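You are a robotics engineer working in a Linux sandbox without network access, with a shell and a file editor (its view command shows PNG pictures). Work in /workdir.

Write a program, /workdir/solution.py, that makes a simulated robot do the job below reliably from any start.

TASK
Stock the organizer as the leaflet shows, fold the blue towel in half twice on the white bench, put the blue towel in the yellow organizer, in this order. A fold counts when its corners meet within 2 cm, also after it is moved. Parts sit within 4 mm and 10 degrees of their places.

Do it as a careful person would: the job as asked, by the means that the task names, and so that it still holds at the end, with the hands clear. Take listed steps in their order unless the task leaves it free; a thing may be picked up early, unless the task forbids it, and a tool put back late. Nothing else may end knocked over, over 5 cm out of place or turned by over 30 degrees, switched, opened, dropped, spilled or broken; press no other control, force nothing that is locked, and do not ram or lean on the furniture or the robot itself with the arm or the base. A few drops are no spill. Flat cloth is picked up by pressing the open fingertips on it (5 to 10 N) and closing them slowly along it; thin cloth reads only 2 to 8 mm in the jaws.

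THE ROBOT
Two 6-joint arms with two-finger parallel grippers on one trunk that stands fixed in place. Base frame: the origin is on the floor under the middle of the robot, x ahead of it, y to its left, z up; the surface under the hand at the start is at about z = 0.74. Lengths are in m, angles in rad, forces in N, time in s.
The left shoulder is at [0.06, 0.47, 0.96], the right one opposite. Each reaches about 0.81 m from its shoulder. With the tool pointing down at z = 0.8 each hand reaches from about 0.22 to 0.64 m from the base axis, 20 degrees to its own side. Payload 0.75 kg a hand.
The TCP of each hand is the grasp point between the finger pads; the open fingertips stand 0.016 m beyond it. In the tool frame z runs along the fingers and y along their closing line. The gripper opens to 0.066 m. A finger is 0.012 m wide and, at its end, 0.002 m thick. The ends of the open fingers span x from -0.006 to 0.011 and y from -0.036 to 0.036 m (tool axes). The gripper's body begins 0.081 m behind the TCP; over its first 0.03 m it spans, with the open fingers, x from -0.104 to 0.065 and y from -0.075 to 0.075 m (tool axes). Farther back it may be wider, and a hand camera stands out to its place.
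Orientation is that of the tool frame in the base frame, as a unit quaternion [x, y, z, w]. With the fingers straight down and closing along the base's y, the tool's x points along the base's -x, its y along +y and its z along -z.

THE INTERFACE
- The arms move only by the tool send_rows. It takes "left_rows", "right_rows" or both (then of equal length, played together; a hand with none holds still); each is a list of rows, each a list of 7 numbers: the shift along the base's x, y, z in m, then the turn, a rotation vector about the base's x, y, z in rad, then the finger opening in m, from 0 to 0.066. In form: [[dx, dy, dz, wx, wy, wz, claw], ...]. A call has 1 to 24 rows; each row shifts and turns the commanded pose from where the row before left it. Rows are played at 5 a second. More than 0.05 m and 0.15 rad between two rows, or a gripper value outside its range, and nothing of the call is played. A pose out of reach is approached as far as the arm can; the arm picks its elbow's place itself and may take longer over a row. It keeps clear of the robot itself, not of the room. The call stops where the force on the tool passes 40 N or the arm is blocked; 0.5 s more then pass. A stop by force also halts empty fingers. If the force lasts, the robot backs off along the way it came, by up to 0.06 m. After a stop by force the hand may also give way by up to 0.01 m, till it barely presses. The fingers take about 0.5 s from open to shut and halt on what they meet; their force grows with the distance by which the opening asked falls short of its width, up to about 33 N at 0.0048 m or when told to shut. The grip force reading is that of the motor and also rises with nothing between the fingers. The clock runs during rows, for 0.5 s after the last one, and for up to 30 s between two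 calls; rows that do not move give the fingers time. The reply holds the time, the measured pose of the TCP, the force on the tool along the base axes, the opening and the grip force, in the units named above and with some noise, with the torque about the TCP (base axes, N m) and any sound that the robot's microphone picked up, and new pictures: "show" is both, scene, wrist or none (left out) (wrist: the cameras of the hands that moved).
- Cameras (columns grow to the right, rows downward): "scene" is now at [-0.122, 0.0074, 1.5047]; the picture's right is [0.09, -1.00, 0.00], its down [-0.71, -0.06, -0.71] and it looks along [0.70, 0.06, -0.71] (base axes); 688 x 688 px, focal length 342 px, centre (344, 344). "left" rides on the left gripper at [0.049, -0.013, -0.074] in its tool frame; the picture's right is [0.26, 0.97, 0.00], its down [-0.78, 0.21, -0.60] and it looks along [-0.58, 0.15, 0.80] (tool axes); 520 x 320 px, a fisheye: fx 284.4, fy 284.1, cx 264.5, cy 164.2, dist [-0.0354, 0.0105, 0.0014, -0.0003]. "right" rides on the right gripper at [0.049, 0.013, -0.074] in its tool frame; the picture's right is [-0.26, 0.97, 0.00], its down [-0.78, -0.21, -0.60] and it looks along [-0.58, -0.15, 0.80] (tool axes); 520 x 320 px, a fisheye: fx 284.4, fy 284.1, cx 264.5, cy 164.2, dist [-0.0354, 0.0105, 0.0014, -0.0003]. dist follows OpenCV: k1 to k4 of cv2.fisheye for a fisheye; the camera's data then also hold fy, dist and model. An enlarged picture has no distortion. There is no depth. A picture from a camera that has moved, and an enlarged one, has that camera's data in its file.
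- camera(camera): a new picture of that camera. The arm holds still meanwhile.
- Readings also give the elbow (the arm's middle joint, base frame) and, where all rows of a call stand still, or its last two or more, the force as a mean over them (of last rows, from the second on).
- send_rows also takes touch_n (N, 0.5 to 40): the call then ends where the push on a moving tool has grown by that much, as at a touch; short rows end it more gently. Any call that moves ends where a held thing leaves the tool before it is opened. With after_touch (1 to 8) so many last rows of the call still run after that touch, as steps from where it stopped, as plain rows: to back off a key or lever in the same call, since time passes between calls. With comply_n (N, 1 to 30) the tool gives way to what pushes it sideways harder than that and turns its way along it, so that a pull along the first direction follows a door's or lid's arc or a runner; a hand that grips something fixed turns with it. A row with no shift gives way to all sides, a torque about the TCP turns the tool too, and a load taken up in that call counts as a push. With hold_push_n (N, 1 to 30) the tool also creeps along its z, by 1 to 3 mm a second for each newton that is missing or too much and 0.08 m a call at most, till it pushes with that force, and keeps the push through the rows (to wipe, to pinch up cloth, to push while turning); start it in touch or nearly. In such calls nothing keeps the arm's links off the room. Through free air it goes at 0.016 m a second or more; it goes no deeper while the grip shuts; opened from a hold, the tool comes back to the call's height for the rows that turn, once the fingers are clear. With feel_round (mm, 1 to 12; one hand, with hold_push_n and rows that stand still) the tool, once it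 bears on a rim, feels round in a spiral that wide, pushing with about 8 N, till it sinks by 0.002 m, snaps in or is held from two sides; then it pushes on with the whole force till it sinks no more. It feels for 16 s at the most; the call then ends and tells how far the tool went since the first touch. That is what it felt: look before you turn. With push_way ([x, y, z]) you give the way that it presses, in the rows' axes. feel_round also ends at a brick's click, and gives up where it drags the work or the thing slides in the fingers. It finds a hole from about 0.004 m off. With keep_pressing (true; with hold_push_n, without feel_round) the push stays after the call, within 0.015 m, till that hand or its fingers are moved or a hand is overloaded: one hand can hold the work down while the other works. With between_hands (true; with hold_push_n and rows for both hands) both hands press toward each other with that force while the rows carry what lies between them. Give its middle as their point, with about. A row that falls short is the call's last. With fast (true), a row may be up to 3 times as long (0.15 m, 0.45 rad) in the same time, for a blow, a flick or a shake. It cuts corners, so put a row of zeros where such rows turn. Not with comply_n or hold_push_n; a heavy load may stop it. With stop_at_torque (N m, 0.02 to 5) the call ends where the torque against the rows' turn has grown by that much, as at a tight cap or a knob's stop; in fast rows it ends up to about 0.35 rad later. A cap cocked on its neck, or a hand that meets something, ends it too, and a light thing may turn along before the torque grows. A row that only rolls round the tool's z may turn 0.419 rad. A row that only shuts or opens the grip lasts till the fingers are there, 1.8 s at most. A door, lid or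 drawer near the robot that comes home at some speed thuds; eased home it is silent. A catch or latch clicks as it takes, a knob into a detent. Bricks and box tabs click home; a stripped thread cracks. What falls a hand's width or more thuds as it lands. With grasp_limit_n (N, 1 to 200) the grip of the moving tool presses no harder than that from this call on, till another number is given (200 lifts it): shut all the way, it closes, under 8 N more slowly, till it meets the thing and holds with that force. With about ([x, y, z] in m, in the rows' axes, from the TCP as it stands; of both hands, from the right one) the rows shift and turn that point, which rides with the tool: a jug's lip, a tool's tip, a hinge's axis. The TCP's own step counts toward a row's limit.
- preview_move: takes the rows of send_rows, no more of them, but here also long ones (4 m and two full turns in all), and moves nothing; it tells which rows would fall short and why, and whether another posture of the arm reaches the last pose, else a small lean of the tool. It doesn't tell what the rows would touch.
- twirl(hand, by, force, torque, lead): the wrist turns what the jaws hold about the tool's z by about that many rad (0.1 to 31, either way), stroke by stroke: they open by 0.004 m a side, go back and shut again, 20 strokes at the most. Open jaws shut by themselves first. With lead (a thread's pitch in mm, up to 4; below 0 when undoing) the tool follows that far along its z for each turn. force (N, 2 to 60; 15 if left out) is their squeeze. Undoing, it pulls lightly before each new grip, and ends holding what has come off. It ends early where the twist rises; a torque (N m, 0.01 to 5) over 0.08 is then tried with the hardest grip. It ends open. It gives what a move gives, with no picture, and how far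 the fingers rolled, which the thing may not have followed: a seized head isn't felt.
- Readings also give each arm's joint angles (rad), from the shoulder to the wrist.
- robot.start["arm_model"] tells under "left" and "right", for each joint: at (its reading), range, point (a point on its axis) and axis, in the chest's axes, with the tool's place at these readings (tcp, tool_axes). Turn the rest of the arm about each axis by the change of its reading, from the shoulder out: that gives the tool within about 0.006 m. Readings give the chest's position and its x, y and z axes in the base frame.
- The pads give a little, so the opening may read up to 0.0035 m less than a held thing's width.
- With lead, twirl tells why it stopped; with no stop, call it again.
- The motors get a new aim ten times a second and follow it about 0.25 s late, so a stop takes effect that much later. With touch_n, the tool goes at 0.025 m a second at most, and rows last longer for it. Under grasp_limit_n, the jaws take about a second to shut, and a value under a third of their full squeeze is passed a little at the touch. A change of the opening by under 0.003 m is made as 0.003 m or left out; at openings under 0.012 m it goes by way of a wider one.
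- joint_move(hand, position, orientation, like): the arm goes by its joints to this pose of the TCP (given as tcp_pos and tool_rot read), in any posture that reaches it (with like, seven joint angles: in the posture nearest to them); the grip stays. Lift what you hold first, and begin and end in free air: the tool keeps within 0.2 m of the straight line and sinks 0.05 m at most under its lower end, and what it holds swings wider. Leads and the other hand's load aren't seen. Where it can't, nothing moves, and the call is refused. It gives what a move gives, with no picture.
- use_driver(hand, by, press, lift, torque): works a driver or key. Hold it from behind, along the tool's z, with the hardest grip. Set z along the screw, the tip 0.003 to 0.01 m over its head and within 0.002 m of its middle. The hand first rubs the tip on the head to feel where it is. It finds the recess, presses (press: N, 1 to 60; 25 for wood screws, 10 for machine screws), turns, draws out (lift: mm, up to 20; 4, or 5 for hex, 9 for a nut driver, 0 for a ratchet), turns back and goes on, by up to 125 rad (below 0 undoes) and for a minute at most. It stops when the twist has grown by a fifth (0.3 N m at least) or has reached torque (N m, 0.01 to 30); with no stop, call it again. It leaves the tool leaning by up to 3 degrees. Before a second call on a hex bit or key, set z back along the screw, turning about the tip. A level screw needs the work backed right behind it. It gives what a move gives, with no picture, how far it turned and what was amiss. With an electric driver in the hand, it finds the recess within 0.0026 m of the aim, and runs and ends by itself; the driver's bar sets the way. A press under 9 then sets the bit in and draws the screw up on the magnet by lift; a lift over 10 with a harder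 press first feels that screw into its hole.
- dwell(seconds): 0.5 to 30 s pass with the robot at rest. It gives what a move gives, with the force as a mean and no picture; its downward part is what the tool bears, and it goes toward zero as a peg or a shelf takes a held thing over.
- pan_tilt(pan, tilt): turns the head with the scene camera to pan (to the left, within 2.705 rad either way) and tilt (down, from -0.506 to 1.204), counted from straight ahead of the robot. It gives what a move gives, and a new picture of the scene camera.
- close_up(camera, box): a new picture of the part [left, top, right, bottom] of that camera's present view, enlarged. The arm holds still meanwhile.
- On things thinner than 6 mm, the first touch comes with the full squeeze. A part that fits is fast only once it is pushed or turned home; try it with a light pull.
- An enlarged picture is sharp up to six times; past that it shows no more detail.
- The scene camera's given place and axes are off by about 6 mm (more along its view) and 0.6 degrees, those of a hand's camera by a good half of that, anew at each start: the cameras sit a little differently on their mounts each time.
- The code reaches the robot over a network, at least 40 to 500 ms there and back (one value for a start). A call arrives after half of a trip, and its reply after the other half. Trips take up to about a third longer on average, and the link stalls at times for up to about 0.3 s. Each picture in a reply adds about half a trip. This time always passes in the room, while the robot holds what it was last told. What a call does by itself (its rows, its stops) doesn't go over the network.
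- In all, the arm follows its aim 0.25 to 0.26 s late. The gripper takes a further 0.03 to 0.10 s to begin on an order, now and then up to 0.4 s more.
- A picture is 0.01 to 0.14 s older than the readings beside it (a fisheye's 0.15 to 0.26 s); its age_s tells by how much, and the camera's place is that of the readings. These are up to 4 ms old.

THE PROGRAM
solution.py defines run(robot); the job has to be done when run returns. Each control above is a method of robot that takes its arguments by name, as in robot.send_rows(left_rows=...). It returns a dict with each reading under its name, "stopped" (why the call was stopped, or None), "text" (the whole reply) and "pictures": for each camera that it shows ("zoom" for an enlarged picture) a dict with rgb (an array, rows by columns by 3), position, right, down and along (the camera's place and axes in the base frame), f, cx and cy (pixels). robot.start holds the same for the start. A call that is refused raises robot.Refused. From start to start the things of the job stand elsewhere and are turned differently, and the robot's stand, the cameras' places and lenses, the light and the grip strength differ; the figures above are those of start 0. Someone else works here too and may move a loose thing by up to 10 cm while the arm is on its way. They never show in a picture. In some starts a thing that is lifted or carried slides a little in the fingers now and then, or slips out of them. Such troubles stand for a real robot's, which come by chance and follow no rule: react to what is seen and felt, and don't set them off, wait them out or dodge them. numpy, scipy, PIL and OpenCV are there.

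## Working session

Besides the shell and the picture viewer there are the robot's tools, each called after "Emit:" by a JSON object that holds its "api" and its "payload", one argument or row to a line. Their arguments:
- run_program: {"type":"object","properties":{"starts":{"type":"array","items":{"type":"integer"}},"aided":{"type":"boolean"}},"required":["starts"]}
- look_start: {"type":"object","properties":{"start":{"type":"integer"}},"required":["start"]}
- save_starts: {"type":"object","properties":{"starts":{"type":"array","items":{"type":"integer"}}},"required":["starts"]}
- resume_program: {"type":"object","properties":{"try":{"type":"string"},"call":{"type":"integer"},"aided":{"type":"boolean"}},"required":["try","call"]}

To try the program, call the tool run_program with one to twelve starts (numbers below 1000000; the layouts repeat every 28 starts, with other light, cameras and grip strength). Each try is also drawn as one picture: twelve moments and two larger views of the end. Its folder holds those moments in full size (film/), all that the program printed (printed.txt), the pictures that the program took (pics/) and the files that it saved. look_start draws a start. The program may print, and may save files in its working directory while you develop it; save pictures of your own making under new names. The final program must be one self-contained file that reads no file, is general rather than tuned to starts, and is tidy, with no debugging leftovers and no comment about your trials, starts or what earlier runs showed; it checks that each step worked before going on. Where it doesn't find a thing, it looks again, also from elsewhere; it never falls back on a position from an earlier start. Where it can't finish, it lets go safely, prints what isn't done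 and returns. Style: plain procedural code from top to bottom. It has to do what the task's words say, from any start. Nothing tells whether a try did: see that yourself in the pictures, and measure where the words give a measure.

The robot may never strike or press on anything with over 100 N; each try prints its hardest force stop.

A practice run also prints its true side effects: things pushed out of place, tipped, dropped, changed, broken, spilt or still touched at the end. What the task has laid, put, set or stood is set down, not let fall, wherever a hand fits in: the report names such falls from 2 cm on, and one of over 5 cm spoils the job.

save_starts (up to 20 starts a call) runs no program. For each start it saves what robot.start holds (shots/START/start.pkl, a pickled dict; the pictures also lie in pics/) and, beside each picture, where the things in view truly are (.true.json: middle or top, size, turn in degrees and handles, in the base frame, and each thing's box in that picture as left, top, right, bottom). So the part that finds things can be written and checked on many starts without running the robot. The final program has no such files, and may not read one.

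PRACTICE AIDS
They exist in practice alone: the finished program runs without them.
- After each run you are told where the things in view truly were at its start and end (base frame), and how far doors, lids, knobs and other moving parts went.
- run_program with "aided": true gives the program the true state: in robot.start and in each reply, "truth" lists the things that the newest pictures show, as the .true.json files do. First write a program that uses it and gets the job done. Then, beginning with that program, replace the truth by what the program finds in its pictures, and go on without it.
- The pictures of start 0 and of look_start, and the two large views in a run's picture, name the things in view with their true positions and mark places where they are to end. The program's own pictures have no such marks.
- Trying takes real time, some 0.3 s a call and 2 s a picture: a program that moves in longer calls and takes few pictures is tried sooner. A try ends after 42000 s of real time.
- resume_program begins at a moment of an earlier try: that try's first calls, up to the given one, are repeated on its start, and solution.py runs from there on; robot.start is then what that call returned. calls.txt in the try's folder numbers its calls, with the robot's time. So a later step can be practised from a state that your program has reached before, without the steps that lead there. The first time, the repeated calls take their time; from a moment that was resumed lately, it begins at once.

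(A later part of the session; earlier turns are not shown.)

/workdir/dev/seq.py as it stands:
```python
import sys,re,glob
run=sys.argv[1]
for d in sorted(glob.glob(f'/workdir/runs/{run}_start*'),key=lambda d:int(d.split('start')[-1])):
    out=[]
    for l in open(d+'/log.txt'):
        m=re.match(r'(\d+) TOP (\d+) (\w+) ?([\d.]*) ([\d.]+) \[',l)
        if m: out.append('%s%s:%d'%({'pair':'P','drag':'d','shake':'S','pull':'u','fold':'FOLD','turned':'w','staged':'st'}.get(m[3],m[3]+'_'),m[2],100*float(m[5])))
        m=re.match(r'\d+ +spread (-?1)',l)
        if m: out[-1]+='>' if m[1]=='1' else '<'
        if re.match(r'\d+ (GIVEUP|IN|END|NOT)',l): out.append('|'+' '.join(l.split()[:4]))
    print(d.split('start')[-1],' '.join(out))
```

```bash
cd /workdir && python3 dev/seq.py 082 && grep -H -E "FOLD1|FOLD2|IRONED|PUT|^.{0,10} IN " runs/082_start*/log.txt | sed 's/runs\/082_//; s/\/log.txt//' | cut -c1-170
```

```text
0 d0:36 P1:68> P2:86< P3:95> FOLD4:95 F1_5:48 P6:48> d7:37 d8:37 P9:100> P10:85< P11:91> P12:100< S13:88 d14:49 P15:49> P16:95< P17:95> P18:99< d19:88 d20:88 |1109 GIVEUP time limit
1 d0:28 d1:51 P2:77> P3:95< P4:68> P5:89< P6:74> S7:99 P8:45> P9:78< P10:84> P11:96< P12:83> P13:83< P14:97> P15:97< S16:83 d17:35 P18:37> |1111 GIVEUP time limit
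2 d0:38 P1:50> d2:49 P3:59> P4:72< P5:87> P6:88< P7:84> P8:100< P9:93> FOLD10:93 F1_11:47 P12:47> d13:46 d14:78 P15:95> P16:89< FOLD17:98 F1_18:53 P19:53> FOLD20:100 F1_21:50 w22:50 F2_23:26 |1107 GIVEUP time limit
3 d0:27 d1:39 d2:74 P3:83> d4:22 d5:28 u6:27 S7:27 d8:33 P9:35> P10:36< P11:75> FOLD12:96 F1_13:51 w14:51 w15:51 w16:51 F2_17:27 F2i_18:26 st19:27 T_20:26 |721 IN True MAX S21:26 d22:18 d23:18 d24:19 d25:20 d26:20 d27:19 d28:19 S29:19 d30:33 d31:35 d32:45 |1107 GIVEUP time limit
4 d0:30 d1:51 P2:56> d3:28 u4:33 d5:32 P6:33> S7:61 d8:37 d9:39 P10:48> P11:98< P12:83> P13:84< P14:80> P15:98< S16:83 d17:30 u18:28 d19:28 d20:30 P21:28> P22:93< P23:99 |1112 GIVEUP time limit
6 d0:31 P1:49> d2:56 d3:59 d4:57 d5:75 u6:74 P7:78> P8:44< u9:93 FOLD10:98 F1_11:49 P12:49> FOLD13:99 F1_14:42 P15:42> u16:83 P17:92< u18:94 P19:99> FOLD20:99 F1_21:49 P22:49> FOLD23:95 F1_24:47 P25:47> P26:34< d27:20 |1108 GIVEUP time limit
7 d0:28 P1:71> FOLD2:97 F1_3:50 P4:50> FOLD5:98 F1_6:50 P7:50> P8:28< P9:67> u10:93 P11:89< P12:80> P13:86< P14:86> FOLD15:89 F1_16:51 S17:51 d18:45 P19:45> P20:97< d21:17 d22:20 d23:34 d24:45 |1107 GIVEUP time limit
8 d0:34 P1:52> FOLD2:90 F1_3:52 w4:52 F2_5:28 F2i_6:30 st7:28 T_8:28 |316 IN True MAX S9:28 d10:19 d11:30 P12:32> P13:54< P14:89> d15:19 d16:23 S17:34 d18:38 d19:42 P20:43> d21:20 d22:38 P23:48> P24:83< P25:93> S26:95 |1110 GIVEUP time limit
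9 d0:30 P1:51> FOLD2:91 F1_3:52 w4:51 F2_5:25 F2i_6:25 S7:25 d8:45 d9:50 u10:56 d11:64 d12:95 u13:96 d14:95 S15:95 d16:35 d17:36 d18:39 d19:41 d20:41 P21:43> u22:86 P23:94< P24:73> u25:84 S26:87 d27:30 P28:31> u29:97 P30:94 |1109 GIVEUP time limit
13 d0:31 d1:56 d2:82 u3:90 P4:89> u5:87 P6:87< P7:77> u8:86 P9:89< S10:30 d11:46 d12:49 d13:59 d14:63 u15:65 P16:66> u17:86 S18:86 d19:48 d20:53 d21:60 d22:60 P23:63> u24:86 u25:98 S26:98 d27:33 d28:31 |1108 GIVEUP time limit
21 d0:19 P1:32> u2:32 d3:35 u4:39 d5:39 P6:41> u7:71 S8:75 d9:36 d10:40 d11:43 P12:45> P13:76< P14:93> FOLD15:94 F1_16:50 P17:50> d18:32 d19:33 P20:32> u21:100 P22:98< P23:86> FOLD24:99 F1_25:51 P26:51> P27:85 |1107 GIVEUP time limit
23 d0:30 P1:35> P2:60< P3:100> P4:96< P5:82> P6:86< P7:79> S8:32 d9:27 P10:28> d11:35 d12:43 P13:46> P14:96< P15:93> S16:87 d17:37 u18:36 d19:39 u20:42 d21:43 P22:51> u23:90 FOLD24:94 |1109 GIVEUP time limit
start0:327 FOLD1 3-0[21,11,0] 1-2[29,-4,18] True
start2:642 FOLD1 1-0[3,34,12] 2-3[20,30,4] False
start2:923 FOLD1 1-0[2,40,11] 2-3[47,30,2] False
start2:1036 FOLD1 0-1[-2,-4,2] 3-2[2,-12,2] True
start2:1100 FOLD2 MAX 142 0-2[-11,-3,21] 3-2[-10,-4,1] 0-3[-1,1,20] True
start21:668 FOLD1 0-1[-13,8,6] 3-2[-6,11,5] False
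start21:1051 FOLD1 1-0[41,-8,12] 2-3[10,-2,13] False
start3:537 FOLD1 1-0[-7,3,0] 2-3[-6,4,9] True
start3:633 FOLD2 MAX 28 0-1[-2,-2,5] 2-1[-19,13,4] 3-1[-26,12,0] 0-2[17,-15,1] 0-3[24,-14,5] 2-3[7,1,4] True
start3:659 IRONED MAX 28 2-0[-17,14,1] 0-1[-2,-3,2] 2-1[-19,11,3] 3-1[-26,11,0] 0-3[24,-14,2] 2-3[7,0,3] True
start3:721 PUT 0-1[0,1,3] 2-1[-9,-7,1] 0-2[9,8,2] 0-3[7,13,6] 1-3[7,12,3] 2-3[-2,5,4] (array([ 0.5031, -0.2345]), 0.17550215125083923, 0.15542449057102203, np.float64(1.6
start3:721 IN True MAX 15
start6:440 FOLD1 1-0[-4,9,0] 3-2[38,-2,4] False
start6:559 FOLD1 1-0[26,8,3] 2-3[-37,-11,11] False
start6:828 FOLD1 0-1[-21,16,2] 3-2[3,9,12] True
start6:964 FOLD1 1-0[21,-27,4] 3-2[-2,25,7] False
start7:199 FOLD1 3-0[-10,-18,15] 2-1[-31,-6,0] False
start7:310 FOLD1 3-0[-26,-22,3] 2-1[-34,-8,7] False
start7:775 FOLD1 1-0[-46,-24,4] 2-3[-33,-39,4] False
start8:160 FOLD1 3-0[-4,-7,3] 2-1[-3,-1,1] True
start8:224 FOLD2 MAX 89 1-0[-52,-15,20] 2-0[34,3,1] 3-0[-4,2,1] 3-2[-38,-1,0] 1-3[-48,-17,19] False
start8:251 IRONED MAX 40 1-0[-2,-7,20] 2-0[33,0,0] 3-0[-5,1,1] 1-2[-35,-7,20] 3-2[-38,1,1] 1-3[3,-8,19] True
start8:316 PUT 1-0[7,-14,20] 2-0[2,36,0] 3-0[-1,-2,1] 1-2[5,-50,20] 3-2[-3,-38,1] 1-3[8,-12,19] (array([ 0.5307, -0.2247]), 0.18301273882389069, 0.1711963415145874, np.fl
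start8:316 IN True MAX 54
start9:226 FOLD1 1-0[-6,0,2] 2-3[-6,2,4] True
start9:296 FOLD2 MAX 47 1-0[40,-8,16] 0-2[-47,-4,5] 1-2[-7,-12,21] 0-3[-45,-1,7] 1-3[-5,-9,23] 2-3[2,3,2] False
start9:323 IRONED MAX 47 1-0[41,-12,16] 0-2[-47,0,5] 1-2[-6,-12,21] 0-3[-45,3,7] 1-3[-4,-9,23] 2-3[2,3,2] False
```

```bash
cd /workdir
cat dev/p5_towel.py
```

```text
# ---------------------------------------------------------------- seeing the towel

CLOTH = BENCH + 0.002
SIDES = np.array([0.297, 0.333])
# Where the towel is, where grips on it have failed, and toward which heading its corners lie while it is folded.
TOWEL = {'middle': np.array([0.5, 0.3]), 'missed': [], 'loose': None}


def is_blue(rgb):
    colour = cv2.GaussianBlur(rgb.astype(np.float32), (0, 0), 0.7)
    return (colour[..., 2] > 1.25 * colour[..., 0] + 4) & (colour[..., 2] > 1.05 * colour[..., 1])


def area_of(outline):
    return cross(outline, np.roll(outline, -1, 0)).sum() / 2


def centre_of(outline):
    ahead = np.roll(outline, -1, 0)
    return cross(outline, ahead) @ (outline + ahead) / (6 * area_of(outline))


def towel_outline(camera):
    """The outline of the towel on the bench, counterclockwise in steps of 2 mm."""
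    grid = level_grid((0.55, 0.2), 0.68, 0.001, CLOTH)[260:-300]
    blue = is_blue(sample(camera, grid)) & (grid[..., :2] @ TOP['inward'][1] > TOP['edges'][1])
    blue = cv2.morphologyEx(blue.astype(np.uint8), cv2.MORPH_CLOSE, np.ones((3, 3)))
    contours = cv2.findContours(blue, cv2.RETR_EXTERNAL, cv2.CHAIN_APPROX_NONE)[0]
    contour = max(contours, key=cv2.contourArea, default=None)
    if contour is None or cv2.contourArea(contour) < 4000:
        return None
    points = grid[contour[:, 0, 1], contour[:, 0, 0], :2]
    points = (np.roll(points, 1, 0) + points + np.roll(points, -1, 0)) / 3
    if area_of(points) < 0:
        points = points[::-1]
    along = np.r_[0, np.cumsum(norm(np.diff(points, axis=0)))]
    return np.column_stack([np.interp(np.arange(0, along[-1], 0.002), along, points[:, k]) for k in (0, 1)])


def outline_corners(outline):
    """The points of the outline that can be taken between the fingers, with how much each is like a true corner."""
    ahead, behind = np.roll(outline, -14, 0) - outline, np.roll(outline, 14, 0) - outline
    angles = np.arctan2(cross(ahead, behind), (ahead * behind).sum(1)) % (2 * np.pi)
    found = []
    for index in np.argsort(angles):
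        if angles[index] > 2.45:
            break
        if any(norm(outline[index] - other['point']) < 0.04 for other in found):
            continue
        straight = []
        for way in (1, -1):
            side = outline[(index + way * np.arange(2, 160)) % len(outline)]
            lengths = [n for n in range(8, 158, 6) if np.abs(cross(side[:n] - side[0], unit(side[n] - side[0]))).max() < 0.004]
            straight.append(0.002 * max(lengths, default=4))
        square = np.exp(-((angles[index] - np.pi / 2) / 0.6) ** 2)
        found.append({'point': outline[index], 'inward': unit(unit(ahead[index]) + unit(behind[index])),
                      'angle': angles[index], 'straight': straight,
                      'quality': square * (0.4 + 0.3 * sum(min(length / 0.15, 1) for length in straight))})
    return found


def edge_length(pair):
    return norm(pair['left']['point'] - pair['right']['point'])


def frame_of(pair):
    """The ways along the edge between two corners, from right to left, and away from the robot."""
    along = unit(pair['left']['point'] - pair['right']['point'])
    return along, np.array([along[1], -along[0]])


def box_of(outline):
    """The smallest box round an outline: its middle, its long and short side and the long one's heading."""
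    middle, (a, b), angle = cv2.minAreaRect(outline.astype(np.float32))
    return np.array(middle), max(a, b), min(a, b), np.radians(angle) + np.pi / 2 * (b > a)


def fit_sides(outline):
    """Where the outline's four sides meet, counterclockwise from near right, how much of each corner is missing, and how crooked the sides are."""
    middle, _, _, angle = box_of(outline)
    turn = rot_z(wrap(4 * angle) / 4)[:2, :2]
    local = (outline - middle) @ turn
    room, lines, crooked = np.abs(local).max(0) - np.abs(local), [], 0
    for axis, sign in ((0, -1), (1, -1), (0, 1), (1, 1)):
        points = local[(sign * local[:, axis] > 0) & (room[:, axis] < 0.06) & (room[:, 1 - axis] > 0.035)]
        if len(points) < 20:
            return None, np.full(4, np.inf), np.inf
        slope, offset = np.polyfit(points[:, 1 - axis], points[:, axis], 1)
        crooked = max(crooked, np.abs(points[:, axis] - slope * points[:, 1 - axis] - offset).max())
        lines.append(np.r_[np.roll([1, -slope], axis), -offset])
    meets = np.cross(lines, np.roll(lines, -1, 0))
    corners = middle + meets[:, :2] / meets[:, 2:] @ turn.T
    return corners, cKDTree(outline).query(corners)[0], crooked


def side_lengths(corners):
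    """The lengths of the near, right, far and left side."""
    return norm(corners - np.roll(corners, 1, 0))


def look_at_towel(robot):
    """The towel's outline in the scene camera's view."""
    stand_aside(robot)
    middle = at(TOWEL['middle'], CLOTH)
    for half in (0.25, 0.36, 0.6, 0.3):
        camera = scene_zoom(robot, middle, half)
        outline = towel_outline(camera)
        if outline is not None:
            middle = at(centre_of(outline), CLOTH)
            pixels = project(camera, np.column_stack([outline, np.full(len(outline), CLOTH)]))
            if pixels.min() > 4 and (pixels.max(0) < np.subtract(camera['rgb'].shape[1::-1], 5)).all():
                TOWEL['middle'] = middle[:2]
                TOWEL['camera'] = camera  #dev
                learn_offset(outline)  #dev
                return outline
    raise GiveUp('the towel is not to be seen')


def corner_in(camera, corner, within=0.025):
    """Where a camera shows this corner, or None."""
    grid = level_grid(corner['point'], within + 0.007, 0.0005, CLOTH)
    blue = cv2.morphologyEx(is_blue(sample(camera, grid)).astype(np.uint8), cv2.MORPH_OPEN, np.ones((3, 3)))
    shifts = grid[blue > 0, :2] - corner['point']
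    if len(shifts) < 200:
        return None
    depth = shifts @ corner['inward'] + 0.3 * np.abs(cross(shifts, corner['inward']))
    shift = shifts[depth < depth.min() + 0.001].mean(0)
    return corner['point'] + shift if norm(shift) < within else None


def edge_in(camera, point, front, level=CLOTH):
    """How far beyond a point a camera shows the towel's edge that faces this heading. Or None."""
    steps = np.stack(np.meshgrid(np.arange(0.025, -0.025, -0.0005), np.arange(-0.025, 0.025, 0.001)), -1)
    blue = is_blue(sample(camera, on_organizer(steps, level, np.r_[point, front])))
    rows = blue.any(1) & ~blue[:, 0]
    return np.percentile(steps[0, np.argmax(blue[rows], 1), 0], 70) if rows.sum() > 15 else None


# ---------------------------------------------------------------- handling cloth

BODY_RIMS = np.array([np.add(middle, np.multiply(half, (x, y, 1))) for middle, half in BODY for x in (-1, 1)
                      for y in np.linspace(-1, 1, int(half[1] / 0.012) + 1)])


def leaning(hand, point, axes, toward, angles, tip=None):
    """The poses with the fingertips at a point that lean further by these angles toward a heading, and which of them are possible."""
    axes = rot_z(toward) @ rot_y(-angles) @ rot_z(-toward) @ axes
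    positions = point - np.einsum('nij,nj->ni', axes, low_tip(axes) if tip is None else tip + 0 * axes[:, 0])
    fine = reaches(hand, positions, axes) & reaches(hand, positions - 0.008 * UP, axes)
    return positions, axes, fine & (sunk(TOP['heights'], BODY_RIMS, positions, axes) < -0.006)


def reaching(hand, point, yaw, lean=0, pitch=0, toward=None, most=1.2, tip=None):
    """The pose with the fingertips at a point that leans so much, or more or less toward a heading as the reach asks for. Or None."""
    toward = bearing(point - SHOULDER[hand]) if toward is None else toward
    more = np.arange(-max(lean, 0), most, 0.02)
    positions, axes, fine = leaning(hand, point, rot_y(pitch) @ tool(yaw, lean), toward, more, tip)
    best = np.argmin(np.abs(more) + 25 * strain(hand, positions, axes) + 10 * ~fine)
    return (positions[best], axes[best]) if fine.any() else None


def level_tips(hand, point, yaw, lean=0, most=0.8):
    """As reaching, with both fingertips at the same height."""
    outward = heading(yaw) @ (point - SHOULDER[hand])[:2] > 0
    return reaching(hand, point, yaw, lean, 0, yaw if outward else yaw + np.pi, most - lean if outward else min(most, 0.5))


def effort(hand, pose):
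    return np.arccos(min(-pose[1][2, 2], 1)) + 15 * strain(hand, *pose)


def rolled(pose, yaw, angle):
    """The pose turned about its fingertips so that the finger to the left of the heading yaw stands higher."""
    axes = rot(angle * at(heading(yaw), 0)) @ pose[1]
    return pose[0] + (pose[1] - axes) @ low_tip(axes), axes


def tips(hand):
    return point_of(hand, ARM[hand]['tip'])


def holds_cloth(hand):
    return 'tip' in ARM[hand] and ARM[hand]['width'] > 0.0008


def follow_on(robot, paths, **options):
    """Follows the paths to their ends, also where the joints' friction is read as a force and stops the call."""
    count, done = max(map(len, paths.values())), 0
    paths = {hand: [tcp(hand)] + path + path[-1:] * (count - len(path)) for hand, path in paths.items()}
    for _ in range(3):
        reply = follow(robot, {hand: path[done + 1:] for hand, path in paths.items()}, **options)
        if not reply['stopped']:
            break
        done = min(np.argmin(sum(norm([pose[0] for pose in path] - tcp(hand)[0]) for hand, path in paths.items())), count - 1)
    return reply


def hover(robot, grips, show='wrist'):
    """Brings each hand's open fingertips over the pose of its grip. Returns the hands' cameras."""
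    paths = {}
    for hand, grip in grips.items():
        (position, axes), path = grip['pose'], [tcp(hand)]
        if norm((path[0][0] - position)[:2]) > 0.05:
            path += line(hand, path[-1], (at(position, 0.89) - 0.03 * axes[:, 2] * [1, 1, 0], axes), 0.048)
        paths[hand] = path[1:] + line(hand, path[-1], (position + 0.035 * UP, axes), 0.048)
        ARM[hand]['grip'] = grip['opening']
    if not show:
        return follow_on(robot, paths)
    pictures = follow_on(robot, {hand: path + path[-1:] * 3 for hand, path in paths.items()}, show=show)['pictures']
    return {hand: hand_camera(pictures[hand], hand, ARM[hand]['read'], ARM[hand]['error']) if hand in pictures
            else hand_view(robot, hand) for hand in grips}


def press_down(robot, grips):
    """Sets the fingertips down from just over their poses, making up for where the joints' friction leaves them."""
    poses = {hand: grip['pose'] for hand, grip in grips.items()}
    follow(robot, {hand: line(hand, tcp(hand), (position + 0.01 * UP, axes), 0.02) for hand, (position, axes) in poses.items()})
    depths = {hand: np.interp(norm(tcp(hand)[0] - SHOULDER[hand]), [0.35, 0.55], [0.004, 0.007]) for hand in grips}
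    follow(robot, {hand: line(hand, tcp(hand), (position - at(0.5 * (tcp(hand)[0] - position), depths[hand]), axes), 0.007)
                   for hand, (position, axes) in poses.items()})
    for hand, grip in grips.items():
        ARM[hand].update(tip=low_tip(grip['pose'][1]), yaw=grip['yaw'], lean=grip.get('lean', 0), pitch=0)
    log('    down', *[(mm(tcp(hand)[0] - p), mm(turn_between(a, tcp(hand)[1]))) for hand, (p, a) in poses.items()])


def rub(robot, goals, push, step=0.007):
    """Moves each hand's fingers slowly to an opening while their tips press and drift by a shift."""
    start = {hand: ARM[hand]['grip'] for hand in goals}
    shares = np.linspace(0, 1, int(max(abs(opening - start[hand]) for hand, (opening, _) in goals.items()) / step) + 2)
    for _ in range(2):
        shares = np.r_[shares[0], shares[0], shares, 1]
        reply = send(robot, {hand: [(share * at(drift, 0), DOWN) for share in shares] for hand, (_, drift) in goals.items()},
                     {hand: start[hand] + (opening - start[hand]) * shares[1:] for hand, (opening, _) in goals.items()},
                     hold_push_n=push, push_way=[0, 0, -1])
        if not reply['stopped']:
            break
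        done = min((ARM[hand]['width'] - start[hand]) / (opening - start[hand]) for hand, (opening, _) in goals.items())
        shares = np.unique(np.r_[shares[shares > done], 1])
    for hand, (opening, _) in goals.items():
        ARM[hand]['slack'][1], ARM[hand]['grip'] = 1, opening


def raise_tips(robot, hands, height):
    follow_on(robot, {hand: line(hand, tcp(hand), (tcp(hand)[0] + (BENCH + height - tips(hand)[2]) * UP, tcp(hand)[1]), 0.012)
                      for hand in hands})


def leave_cloth(robot, hands):
    """Raises the hands, which open wide once they are off the cloth."""
    level = max(tips(hand)[2] for hand in hands) - BENCH
    if min(ARM[hand]['grip'] for hand in hands) < 0.045:
        raise_tips(robot, hands, level + 0.012)
        send(robot, {hand: [ARM[hand]['read']] * 2 for hand in hands}, {hand: [0.05] for hand in hands})
    raise_tips(robot, hands, level + 0.05)
    for hand in hands:
        del ARM[hand]['tip']


def let_go(robot, hands, opening=0.03):
    send(robot, {hand: [ARM[hand]['read']] * 3 for hand in hands}, {hand: [0.012, opening] for hand in hands})
    leave_cloth(robot, hands)


def close_on_cloth(robot, grips, push=7, step=0.007, tries=1):
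    """Presses the open fingertips down and closes them slowly. Tells whether all of them hold cloth, and else lets go."""
    empty = grips
    for more in range(tries):
        if more:
            hover(robot, empty, None)
        press_down(robot, empty)
        rub(robot, {hand: (0, grip['drift']) for hand, grip in empty.items()}, push + 3 * more, step)
        raise_tips(robot, empty, 0.014)
        log('    closed', *[(hand, ARM[hand]['width'], nearest_true(tips(hand))) for hand in empty])
        empty = {hand: dict(grip, opening=grip['opening'] + 0.006) for hand, grip in empty.items() if not holds_cloth(hand)}
        if not empty:
            return True
    let_go(robot, list(grips))
    return False


def grip_yaw(hand, corner, turn, across=False):
    """The yaw for taking a corner that is then turned by so much, closing along its middle line or across it. Or None."""
    point, options = at(corner['point'] + (0.024 if across else 0.008) * corner['inward'], CLOTH), []
    outward = bearing(point - SHOULDER[hand])
    for skew in (0, 0.25, -0.25) + (0.5, -0.5) * across:
        for half in (0, np.pi):
            yaw = outward + wrap(bearing(corner['inward']) + np.pi / 2 * (not across) + skew + half - outward)
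            pose = level_tips(hand, point, yaw, most=0.8 if across else 0.5)
            twist = max(abs(yaw - outward), abs(yaw + turn - outward))
            if pose is not None and twist < 2.6:
                options.append((effort(hand, pose) + abs(skew) + 0.1 * twist, yaw))
    return min(options, default=(0, None))[1]


def can_take(hand, corner, turn):
    free = room_at(corner['point']) > 0.01 and organizer_gap(corner['point']) > 0.035
    return ((free or beyond_tray(corner['point'] + 0.03 * corner['inward']) < -0.025)
            and any(grip_yaw(hand, corner, turn, across) is not None for across in (False, True)))
< truncated lines 301-442 >
...2] - CLOTH - 0.002, 0.01) * UP, axes) for position, axes in poses[:1] * 2 + poses]
                   for hand, poses in paths.items()}, hold_push_n=8, push_way=[0, 0, -1])
    log('   wheeled', *[(mm(tcp(hand)[0] - paths[hand][-1][0]), ARM[hand]['force']) for hand in ARM])
    leave_cloth(robot, list(ARM))
    TOWEL['middle'] = place
    return True


# ---------------------------------------------------------------- pulling the towel open

def room_at(points):
    """How far points are inside the free part of the bench."""
    return np.min([bench_margin(points), organizer_gap(points), leaflet_gap(points)], axis=0)


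def within_reach(hand, points):
    return (0.2 < norm(points - SHOULDER[hand][:2])) & (norm(points - SHOULDER[hand][:2]) < 0.655)


def worth_trying(outline):
    """The outline's corners other than the ends of a fold, those counting less where a grip has failed."""
    return [dict(corner, quality=corner['quality'] * 0.2 ** sum(norm(corner['point'] - point) < 0.03 for point in TOWEL['missed']))
            for corner in outline_corners(outline) if TOWEL['loose'] is None or corner['inward'] @ heading(TOWEL['loose']) < -0.4]


def trail(body, way, lengths):
    """A flat thing is dragged by a point, its middle lying at body from there. Returns its turn and its travel."""
    arm = 1.2 * norm(body)
    before = wrap(bearing(-body) - way)
    after = 2 * np.arctan(np.tan(before / 2) * np.exp(-lengths / arm))
    return after - before, lengths + arm * np.log(np.cos(before / 2) ** 2 / np.cos(after / 2) ** 2)


def possible_drags(hand, hull, centre, corner):
    """For each drag by this corner that the room allows: its end, the towel's turn and the towel's travel."""
    point, lengths, drags = corner['point'], np.arange(0.04, 0.5, 0.025), []
    least = min(room_at(hull).min() - 0.02, 0.0)
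    for way in bearing(point - centre) + np.radians(np.arange(-90, 91, 10)):
        turns, travels = trail(centre - point, way, lengths)
        ends = point + lengths[:, None] * heading(way)
        hulls = ends[:, None] + (hull - point) @ np.swapaxes(rot_z(turns), 1, 2)[:, :2, :2]
        fine = (room_at(hulls).min(1) > least) & (room_at(ends) > 0.035) & within_reach(hand, ends) & (organizer_gap(ends) > 0.055)
        for k in range(np.argmin(np.r_[fine, False])):
            drags.append({'hand': hand, 'corner': corner, 'end': ends[k], 'turn': turns[k], 'travel': travels[k],
                          'way': way, 'hull': hulls[k], 'body': centre - point})
    return drags


def carried(drag, points):
    return drag['end'] + (points - drag['corner']['point']) @ rot_z(drag['turn'])[:2, :2].T


def plan_drag(outline, history):
    """The drag that pulls out the most cloth or brings a corner to the right hand, also counting the next one. Or None."""
    hull = cv2.approxPolyDP(cv2.convexHull(outline.astype(np.float32)), 0.006, True)[:, 0].astype(float)
    centre, corners = centre_of(outline), worth_trying(outline)
    for corner in corners:
        out = unit(corner['point'] - centre)
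        corner['short'] = max(norm(SIDES) - np.ptp(hull @ out), 0)
        corner['fresh'] = 1 / (1 + 3 * sum(weight * max(out @ way, 0) ** 4 for way, weight in history))

    def gain(drag):
        corner, right = drag['corner'], SHOULDER['right'][:2]
        spread = min(drag['travel'], 1.6 * corner['short'] + 0.02, 0.28)
        handed = ramp(norm(drag['end'] - right), 0.68, 0.6) - ramp(norm(corner['point'] - right), 0.68, 0.6)
        return corner['quality'] * corner['fresh'] * (spread + 0.25 * max(handed, 0)) * (1 - 0.25 * abs(drag['turn']))

    best = (0, None)
    for corner in corners:
        hand = next((hand for hand in ARM if can_take(hand, corner, 0)), None)
        drags = sorted(possible_drags(hand, hull, centre, corner) if hand else [], key=lambda drag: -gain(drag))
        for drag in drags[:6] + drags[6::12]:
            later = [0]
            for other in corners:
                moved = dict(other, point=carried(drag, other['point']))
                if other is not corner and other['quality'] > 0.25 and within_reach('left', moved['point']) and room_at(moved['point']) > 0.01:
                    later += map(gain, possible_drags('left', drag['hull'], carried(drag, centre), moved))
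            score = gain(drag) + 0.3 * max(later) + 0.1 * min(room_at(drag['hull']).min(), 0)
            if score > best[0]:
                best = (score, drag)
    return best[1]


def drag_towel(robot, drag):
    hand, corner = drag['hand'], drag['corner']
    if not take_corner(robot, hand, corner, drag['turn']):
        return False
    start, way = tips(hand)[:2], []
    length = norm(drag['end'] - start)
    for gone in np.linspace(0, length, 8)[1:]:
        way.append([*(start + gone * unit(drag['end'] - start)), CLOTH + min(0.014, 0.004 + 0.2 * (length - gone)),
                    ARM[hand]['yaw'] + trail(drag['body'], drag['way'], gone)[0]])
    lead_cloth(robot, {hand: way})
    smooth_out(robot, [hand])
    TOWEL['middle'] = carried(drag, corner['point'] + drag['body'])
    return True


def fold_corner():
    """Where the towel's near right corner is to lie for folding."""
    x = max(TOP['edges'][0] + 0.04, 0.3)
    return np.array([x, max(organizer_corners()[:, 1].max() + 0.04, np.interp(x, [0.3, 0.4], [0.01, -0.04]))])


def hang_out(robot, hand):
    """Lifts the towel by the one hand that holds it till it hangs free, and draws it out on the bench."""
    (x, y), start, yaw = fold_corner(), tips(hand)[:2], wrap(ARM[hand]['yaw'])
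    first, last = ((x + 0.1, y + 0.05), (x + 0.12, y + 0.42)) if hand == 'left' else ((x + 0.06, y + 0.08), (x + 0.16, y + 0.06))
    first, last, ARM[hand]['yaw'] = np.array(first), np.array(last), yaw
    end = -0.5 * SIDE[hand] + np.clip(yaw + 0.5 * SIDE[hand], -1.2, 1.2)
    ARM[hand]['lean'], TOWEL['loose'] = 0, None
    lead_cloth(robot, {hand: [[*start, max(tips(hand)[2], BENCH + 0.12), yaw], [start[0], max(start[1], first[1] - 0.1), BENCH + 0.35, end],
                              [*first, BENCH + 0.45, end]]}, 0.04)
    robot.dwell(seconds=1)
    lead_cloth(robot, {hand: [[*(first + share * (last - first)), BENCH + z, end]
                              for share, z in ((0.12, 0.39), (0.45, 0.24), (0.85, 0.08), (1, 0.02))]})
    smooth_out(robot, [hand])
    TOWEL['middle'] = (first + last) / 2


def shake_out(robot, outline):
    """Hangs a tangled towel from one point, which leaves a true corner lying free at its other end."""
    corners = sorted(worth_trying(outline), key=lambda corner: -corner['quality'])
    for hand, corner in [(hand, corner) for hand in ARM for corner in corners if corner['quality'] > 0.15 and can_take(hand, corner, 0)][:1]:
        if take_top_corner(robot, hand, corner, 0):
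            return hang_out(robot, hand)
    inside = outline[::10] + 0.03 * unit(centre_of(outline) - outline[::10])
    for hand in ARM:
        for point in inside[np.argsort(-room_at(inside))]:
            yaw = bearing(point - SHOULDER[hand][:2])
            pose = level_tips(hand, at(point, CLOTH + 0.003), yaw)
            if (pose is not None and (room_at(point) > 0.02 or beyond_tray(point) < -0.04)
                    and all(norm(point - missed) > 0.03 for missed in TOWEL['missed'])):
                grips, ARM[hand]['inner'] = {hand: {'pose': pose, 'yaw': yaw, 'opening': OPEN, 'drift': (0, 0)}}, 0
                hover(robot, grips)
                TOWEL['missed'].append(point)
                return close_on_cloth(robot, grips, step=0.013) and hang_out(robot, hand)
    raise GiveUp('the towel lies out of reach')


def turn_for(pair):
    return wrap(np.pi / 2 - bearing(pair['left']['point'] - pair['right']['point']))


def best_pair(outline):
    """The two corners, one for each hand, that most likely are the ends of one edge. Returns that likelihood too."""
    corners, best = worth_trying(outline), (0, None)
    for pair in ({'right': right, 'left': left} for right in corners for left in corners if left is not right):
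        edge, turn = bearing(pair['left']['point'] - pair['right']['point']), turn_for(pair)
        angles = np.array([wrap(edge - bearing(pair['right']['inward'])), wrap(bearing(pair['left']['inward']) - edge - np.pi)])
        square = np.exp(-np.sum(((angles * np.sign(angles.sum()) - np.pi / 4) / 0.55) ** 2))
        score = (np.sqrt(pair['left']['quality'] * pair['right']['quality']) * (0.25 + 0.75 * square) * (1 - 0.1 * abs(turn))
                 * ramp(edge_length(pair), 0.18, 0.27) * ramp(edge_length(pair), 0.36, 0.34)
                 * np.prod([ramp(norm(pair[hand]['point'] - SHOULDER[hand][:2]), 0.95, 0.58) for hand in ARM]))
        if score > best[0] and abs(turn) < 1.9 and all(can_take(hand, pair[hand], turn) for hand in ARM):
            best = (score, pair)
    return best


def lead_edge(robot, stations, width, y, step=0.03):
    """Carries the edge held by both hands through stations (x, z over the bench), square to the robot, so wide and about y."""
    edge = tips('left') - tips('right')
    start = np.r_[(tips('left') + tips('right')) / 2, norm(edge), wrap(bearing(edge) - np.pi / 2)]
    goals = np.array([[x, y, BENCH + z, width, 0] for x, z in stations])
    states = np.vstack([np.linspace(start, goals[0], 7)[1:], goals[1:]])
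    return lead_cloth(robot, {hand: [[*(state[:2] + SIDE[hand] * state[3] / 2 * heading(state[4] + np.pi / 2)), state[2],
                                      ARM[hand]['yaw'] + state[4] - start[4]] for state in states] for hand in ARM}, step)


def quick_path(hand, points):
    """The poses through these points of the holding fingertips that ask the least speed of the joints."""
    arm, more = ARM[hand], np.arange(-ARM[hand]['lean'], 1.2, 0.04)
    options = [leaning(hand, point, tool(arm['yaw'], arm['lean']), bearing(point - SHOULDER[hand]), more, arm['tip']) for point in points]
    cost, paths, before = 0 * more, [[]] * len(more), None
    for positions, axes, fine in options:
        joints = inverse(hand, positions, axes)
        total = cost + ((joints[:, None] - (joints if before is None else before)) ** 4).sum(-1)
        paths = [paths[k] + [pose] for k, pose in zip(total.argmin(1), zip(positions, axes))]
        cost, before = total.min(1) + 0.001 * np.abs(more) + 0.1 * strain(hand, positions, axes) + 100 * ~fine, joints
    log('    quick', hand, cost.min(), np.round([np.arccos(min(1, -p[1][2, 2])) for p in paths[cost.argmin()]], 2), np.round(np.abs(np.diff([inverse(hand, *p) for p in paths[cost.argmin()]], axis=0)).max(1) / 0.2, 2))
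    return paths[cost.argmin()]


def swing(robot, shifts):
    """Lets what hangs from the hands come to rest, then moves them fast through these shifts (x, z), so that it swings out and lands flat."""
    paths = {hand: quick_path(hand, [tips(hand) + [x, 0, z] for x, z in [(0, 0), *shifts]]) for hand in ARM}
    follow_on(robot, {hand: line(hand, tcp(hand), path[0], 0.02, 0.08) for hand, path in paths.items()})
    note(robot.dwell(seconds=2.5))
    follow(robot, {hand: path[1:] for hand, path in paths.items()}, fast=True)


def drop_out(robot):
    """Lays the towel down after a hand has lost it."""
    for hand in ARM:
        if 'tip' in ARM[hand] and not holds_cloth(hand):
            let_go(robot, [hand])
    for hand in ARM:
        if 'tip' in ARM[hand]:
            stand_aside(robot)
            hang_out(robot, hand)


def span():
    return norm(tips('left') - tips('right'))


def draw_taut(robot):
    """Parts the hands till the edge between them holds them back."""
    def part(step):
        before = span()
        lead_cloth(robot, {'left': [[*(tips('left') + [0, step, 0]), ARM['left']['yaw']]]}, 0.008)
        log('     part', mm(span()), mm(span() - before), ARM['left']['force'])
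        return span() - before

    while span() < 0.315 and part(0.015) > 0.009:
        pass
    part(-0.008)


def corner_again(robot, corner):
    """The corner as it lies now that the towel may have been shifted."""
    outline = towel_outline(scene_zoom(robot, at(corner['point'], CLOTH), 0.25))
    alike = [other for other in (outline_corners(outline) if outline is not None else [])
             if other['inward'] @ corner['inward'] > 0.7 and norm(other['point'] - corner['point']) < 0.07]
    return min(alike, key=lambda other: norm(other['point'] - corner['point']), default=corner)


def spread_towel(robot, pair, take, way):
    """Hangs the towel from two corners, casts its other end ahead (way 1) or back (way -1) and lays it down.
    Tells whether it took hold."""
    if not take(robot, 'right', pair['right'], turn_for(pair)):
        return False
    if not take(robot, 'left', corner_again(robot, pair['left']), turn_for(pair)):
        smooth_out(robot, ['right'])
        return False
    (near, right), width, TOWEL['loose'] = fold_corner(), np.clip(span() - 0.01, 0.2, 0.29), None
    log('   spread', way, mm(edge_length(pair)), mm(span()), [ARM[hand]['width'] for hand in ARM])
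    if (lead_cloth(robot, {hand: [[*tips(hand)[:2], BENCH + 0.08, ARM[hand]['yaw']]] for hand in ARM})
            and lead_edge(robot, [(min(near + 0.05, 0.4), 0.33)], width, right + 0.012 + width / 2, 0.04)):
        draw_taut(robot)
    if not all(map(holds_cloth, ARM)):
        drop_out(robot)
        return True
    width, length = span(), SIDES[int(span() < 0.302)]
    farthest, y = 0.06 + np.sqrt(0.73 ** 2 - (right + 0.482) ** 2), right + 0.012 + width / 2
    end = max(TOP['edges'][0] + 0.035, 0.32) if way > 0 else min(near + length, farthest - 0.015)
    x = min(end + length - 0.335, farthest - 0.235) if way > 0 else min(near + 0.33, farthest)
    lead_edge(robot, [(x, length + 0.015)], width, y, 0.3 if way > 0 else 0.05)
    swing(robot, np.array([(0.12, -0.01), (0.24, -0.01), (0.155, -0.066), (0.15, -0.185), (0.125, -0.75 * length)]) * [way, 1])
    outline = towel_outline(scene_zoom(robot, at((x + way * 0.2, y), CLOTH), 0.25))
    thrown = 0 if outline is None else np.max(way * (outline[:, 0] - x), where=np.abs(outline[:, 1] - y) < 0.08, initial=0)
    peek(robot, 'cast', at_=np.array([0.55, y, 0.78]), half=0.24); log('    thrown', mm(thrown), mm(x))
    end += 0.08 * (way > 0 and thrown < 0.25)
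    lead_edge(robot, [(end + way * 0.07, 0.05), (end + way * 0.025, 0.018), (end, 0.01)], width, y)
    for hand in ARM:
        ARM[hand]['inner'] = abs(ARM[hand]['inner']) * np.sign(heading(ARM[hand]['yaw'] + np.pi / 2) @ [way, -SIDE[hand]])
    smooth_out(robot, list(ARM))
    TOWEL['middle'] = np.array([end + way * length / 2, y])
    return True


def pull_in(robot, outline):
    """Draws a towel that hangs over the bench's near edge farther onto it. Tells whether there was room."""
    middle, way = centre_of(outline), min(room_at(outline[outline[:, 0] > outline[:, 0].mean()] + [0.07, 0]).min() + 0.06, 0.07)
    point = middle + [0.25 * np.ptp(outline[:, 0]), 0]
    return way > 0.02 and any(shove(robot, place, place + [way, 0], 0) for place in (point, middle))
```

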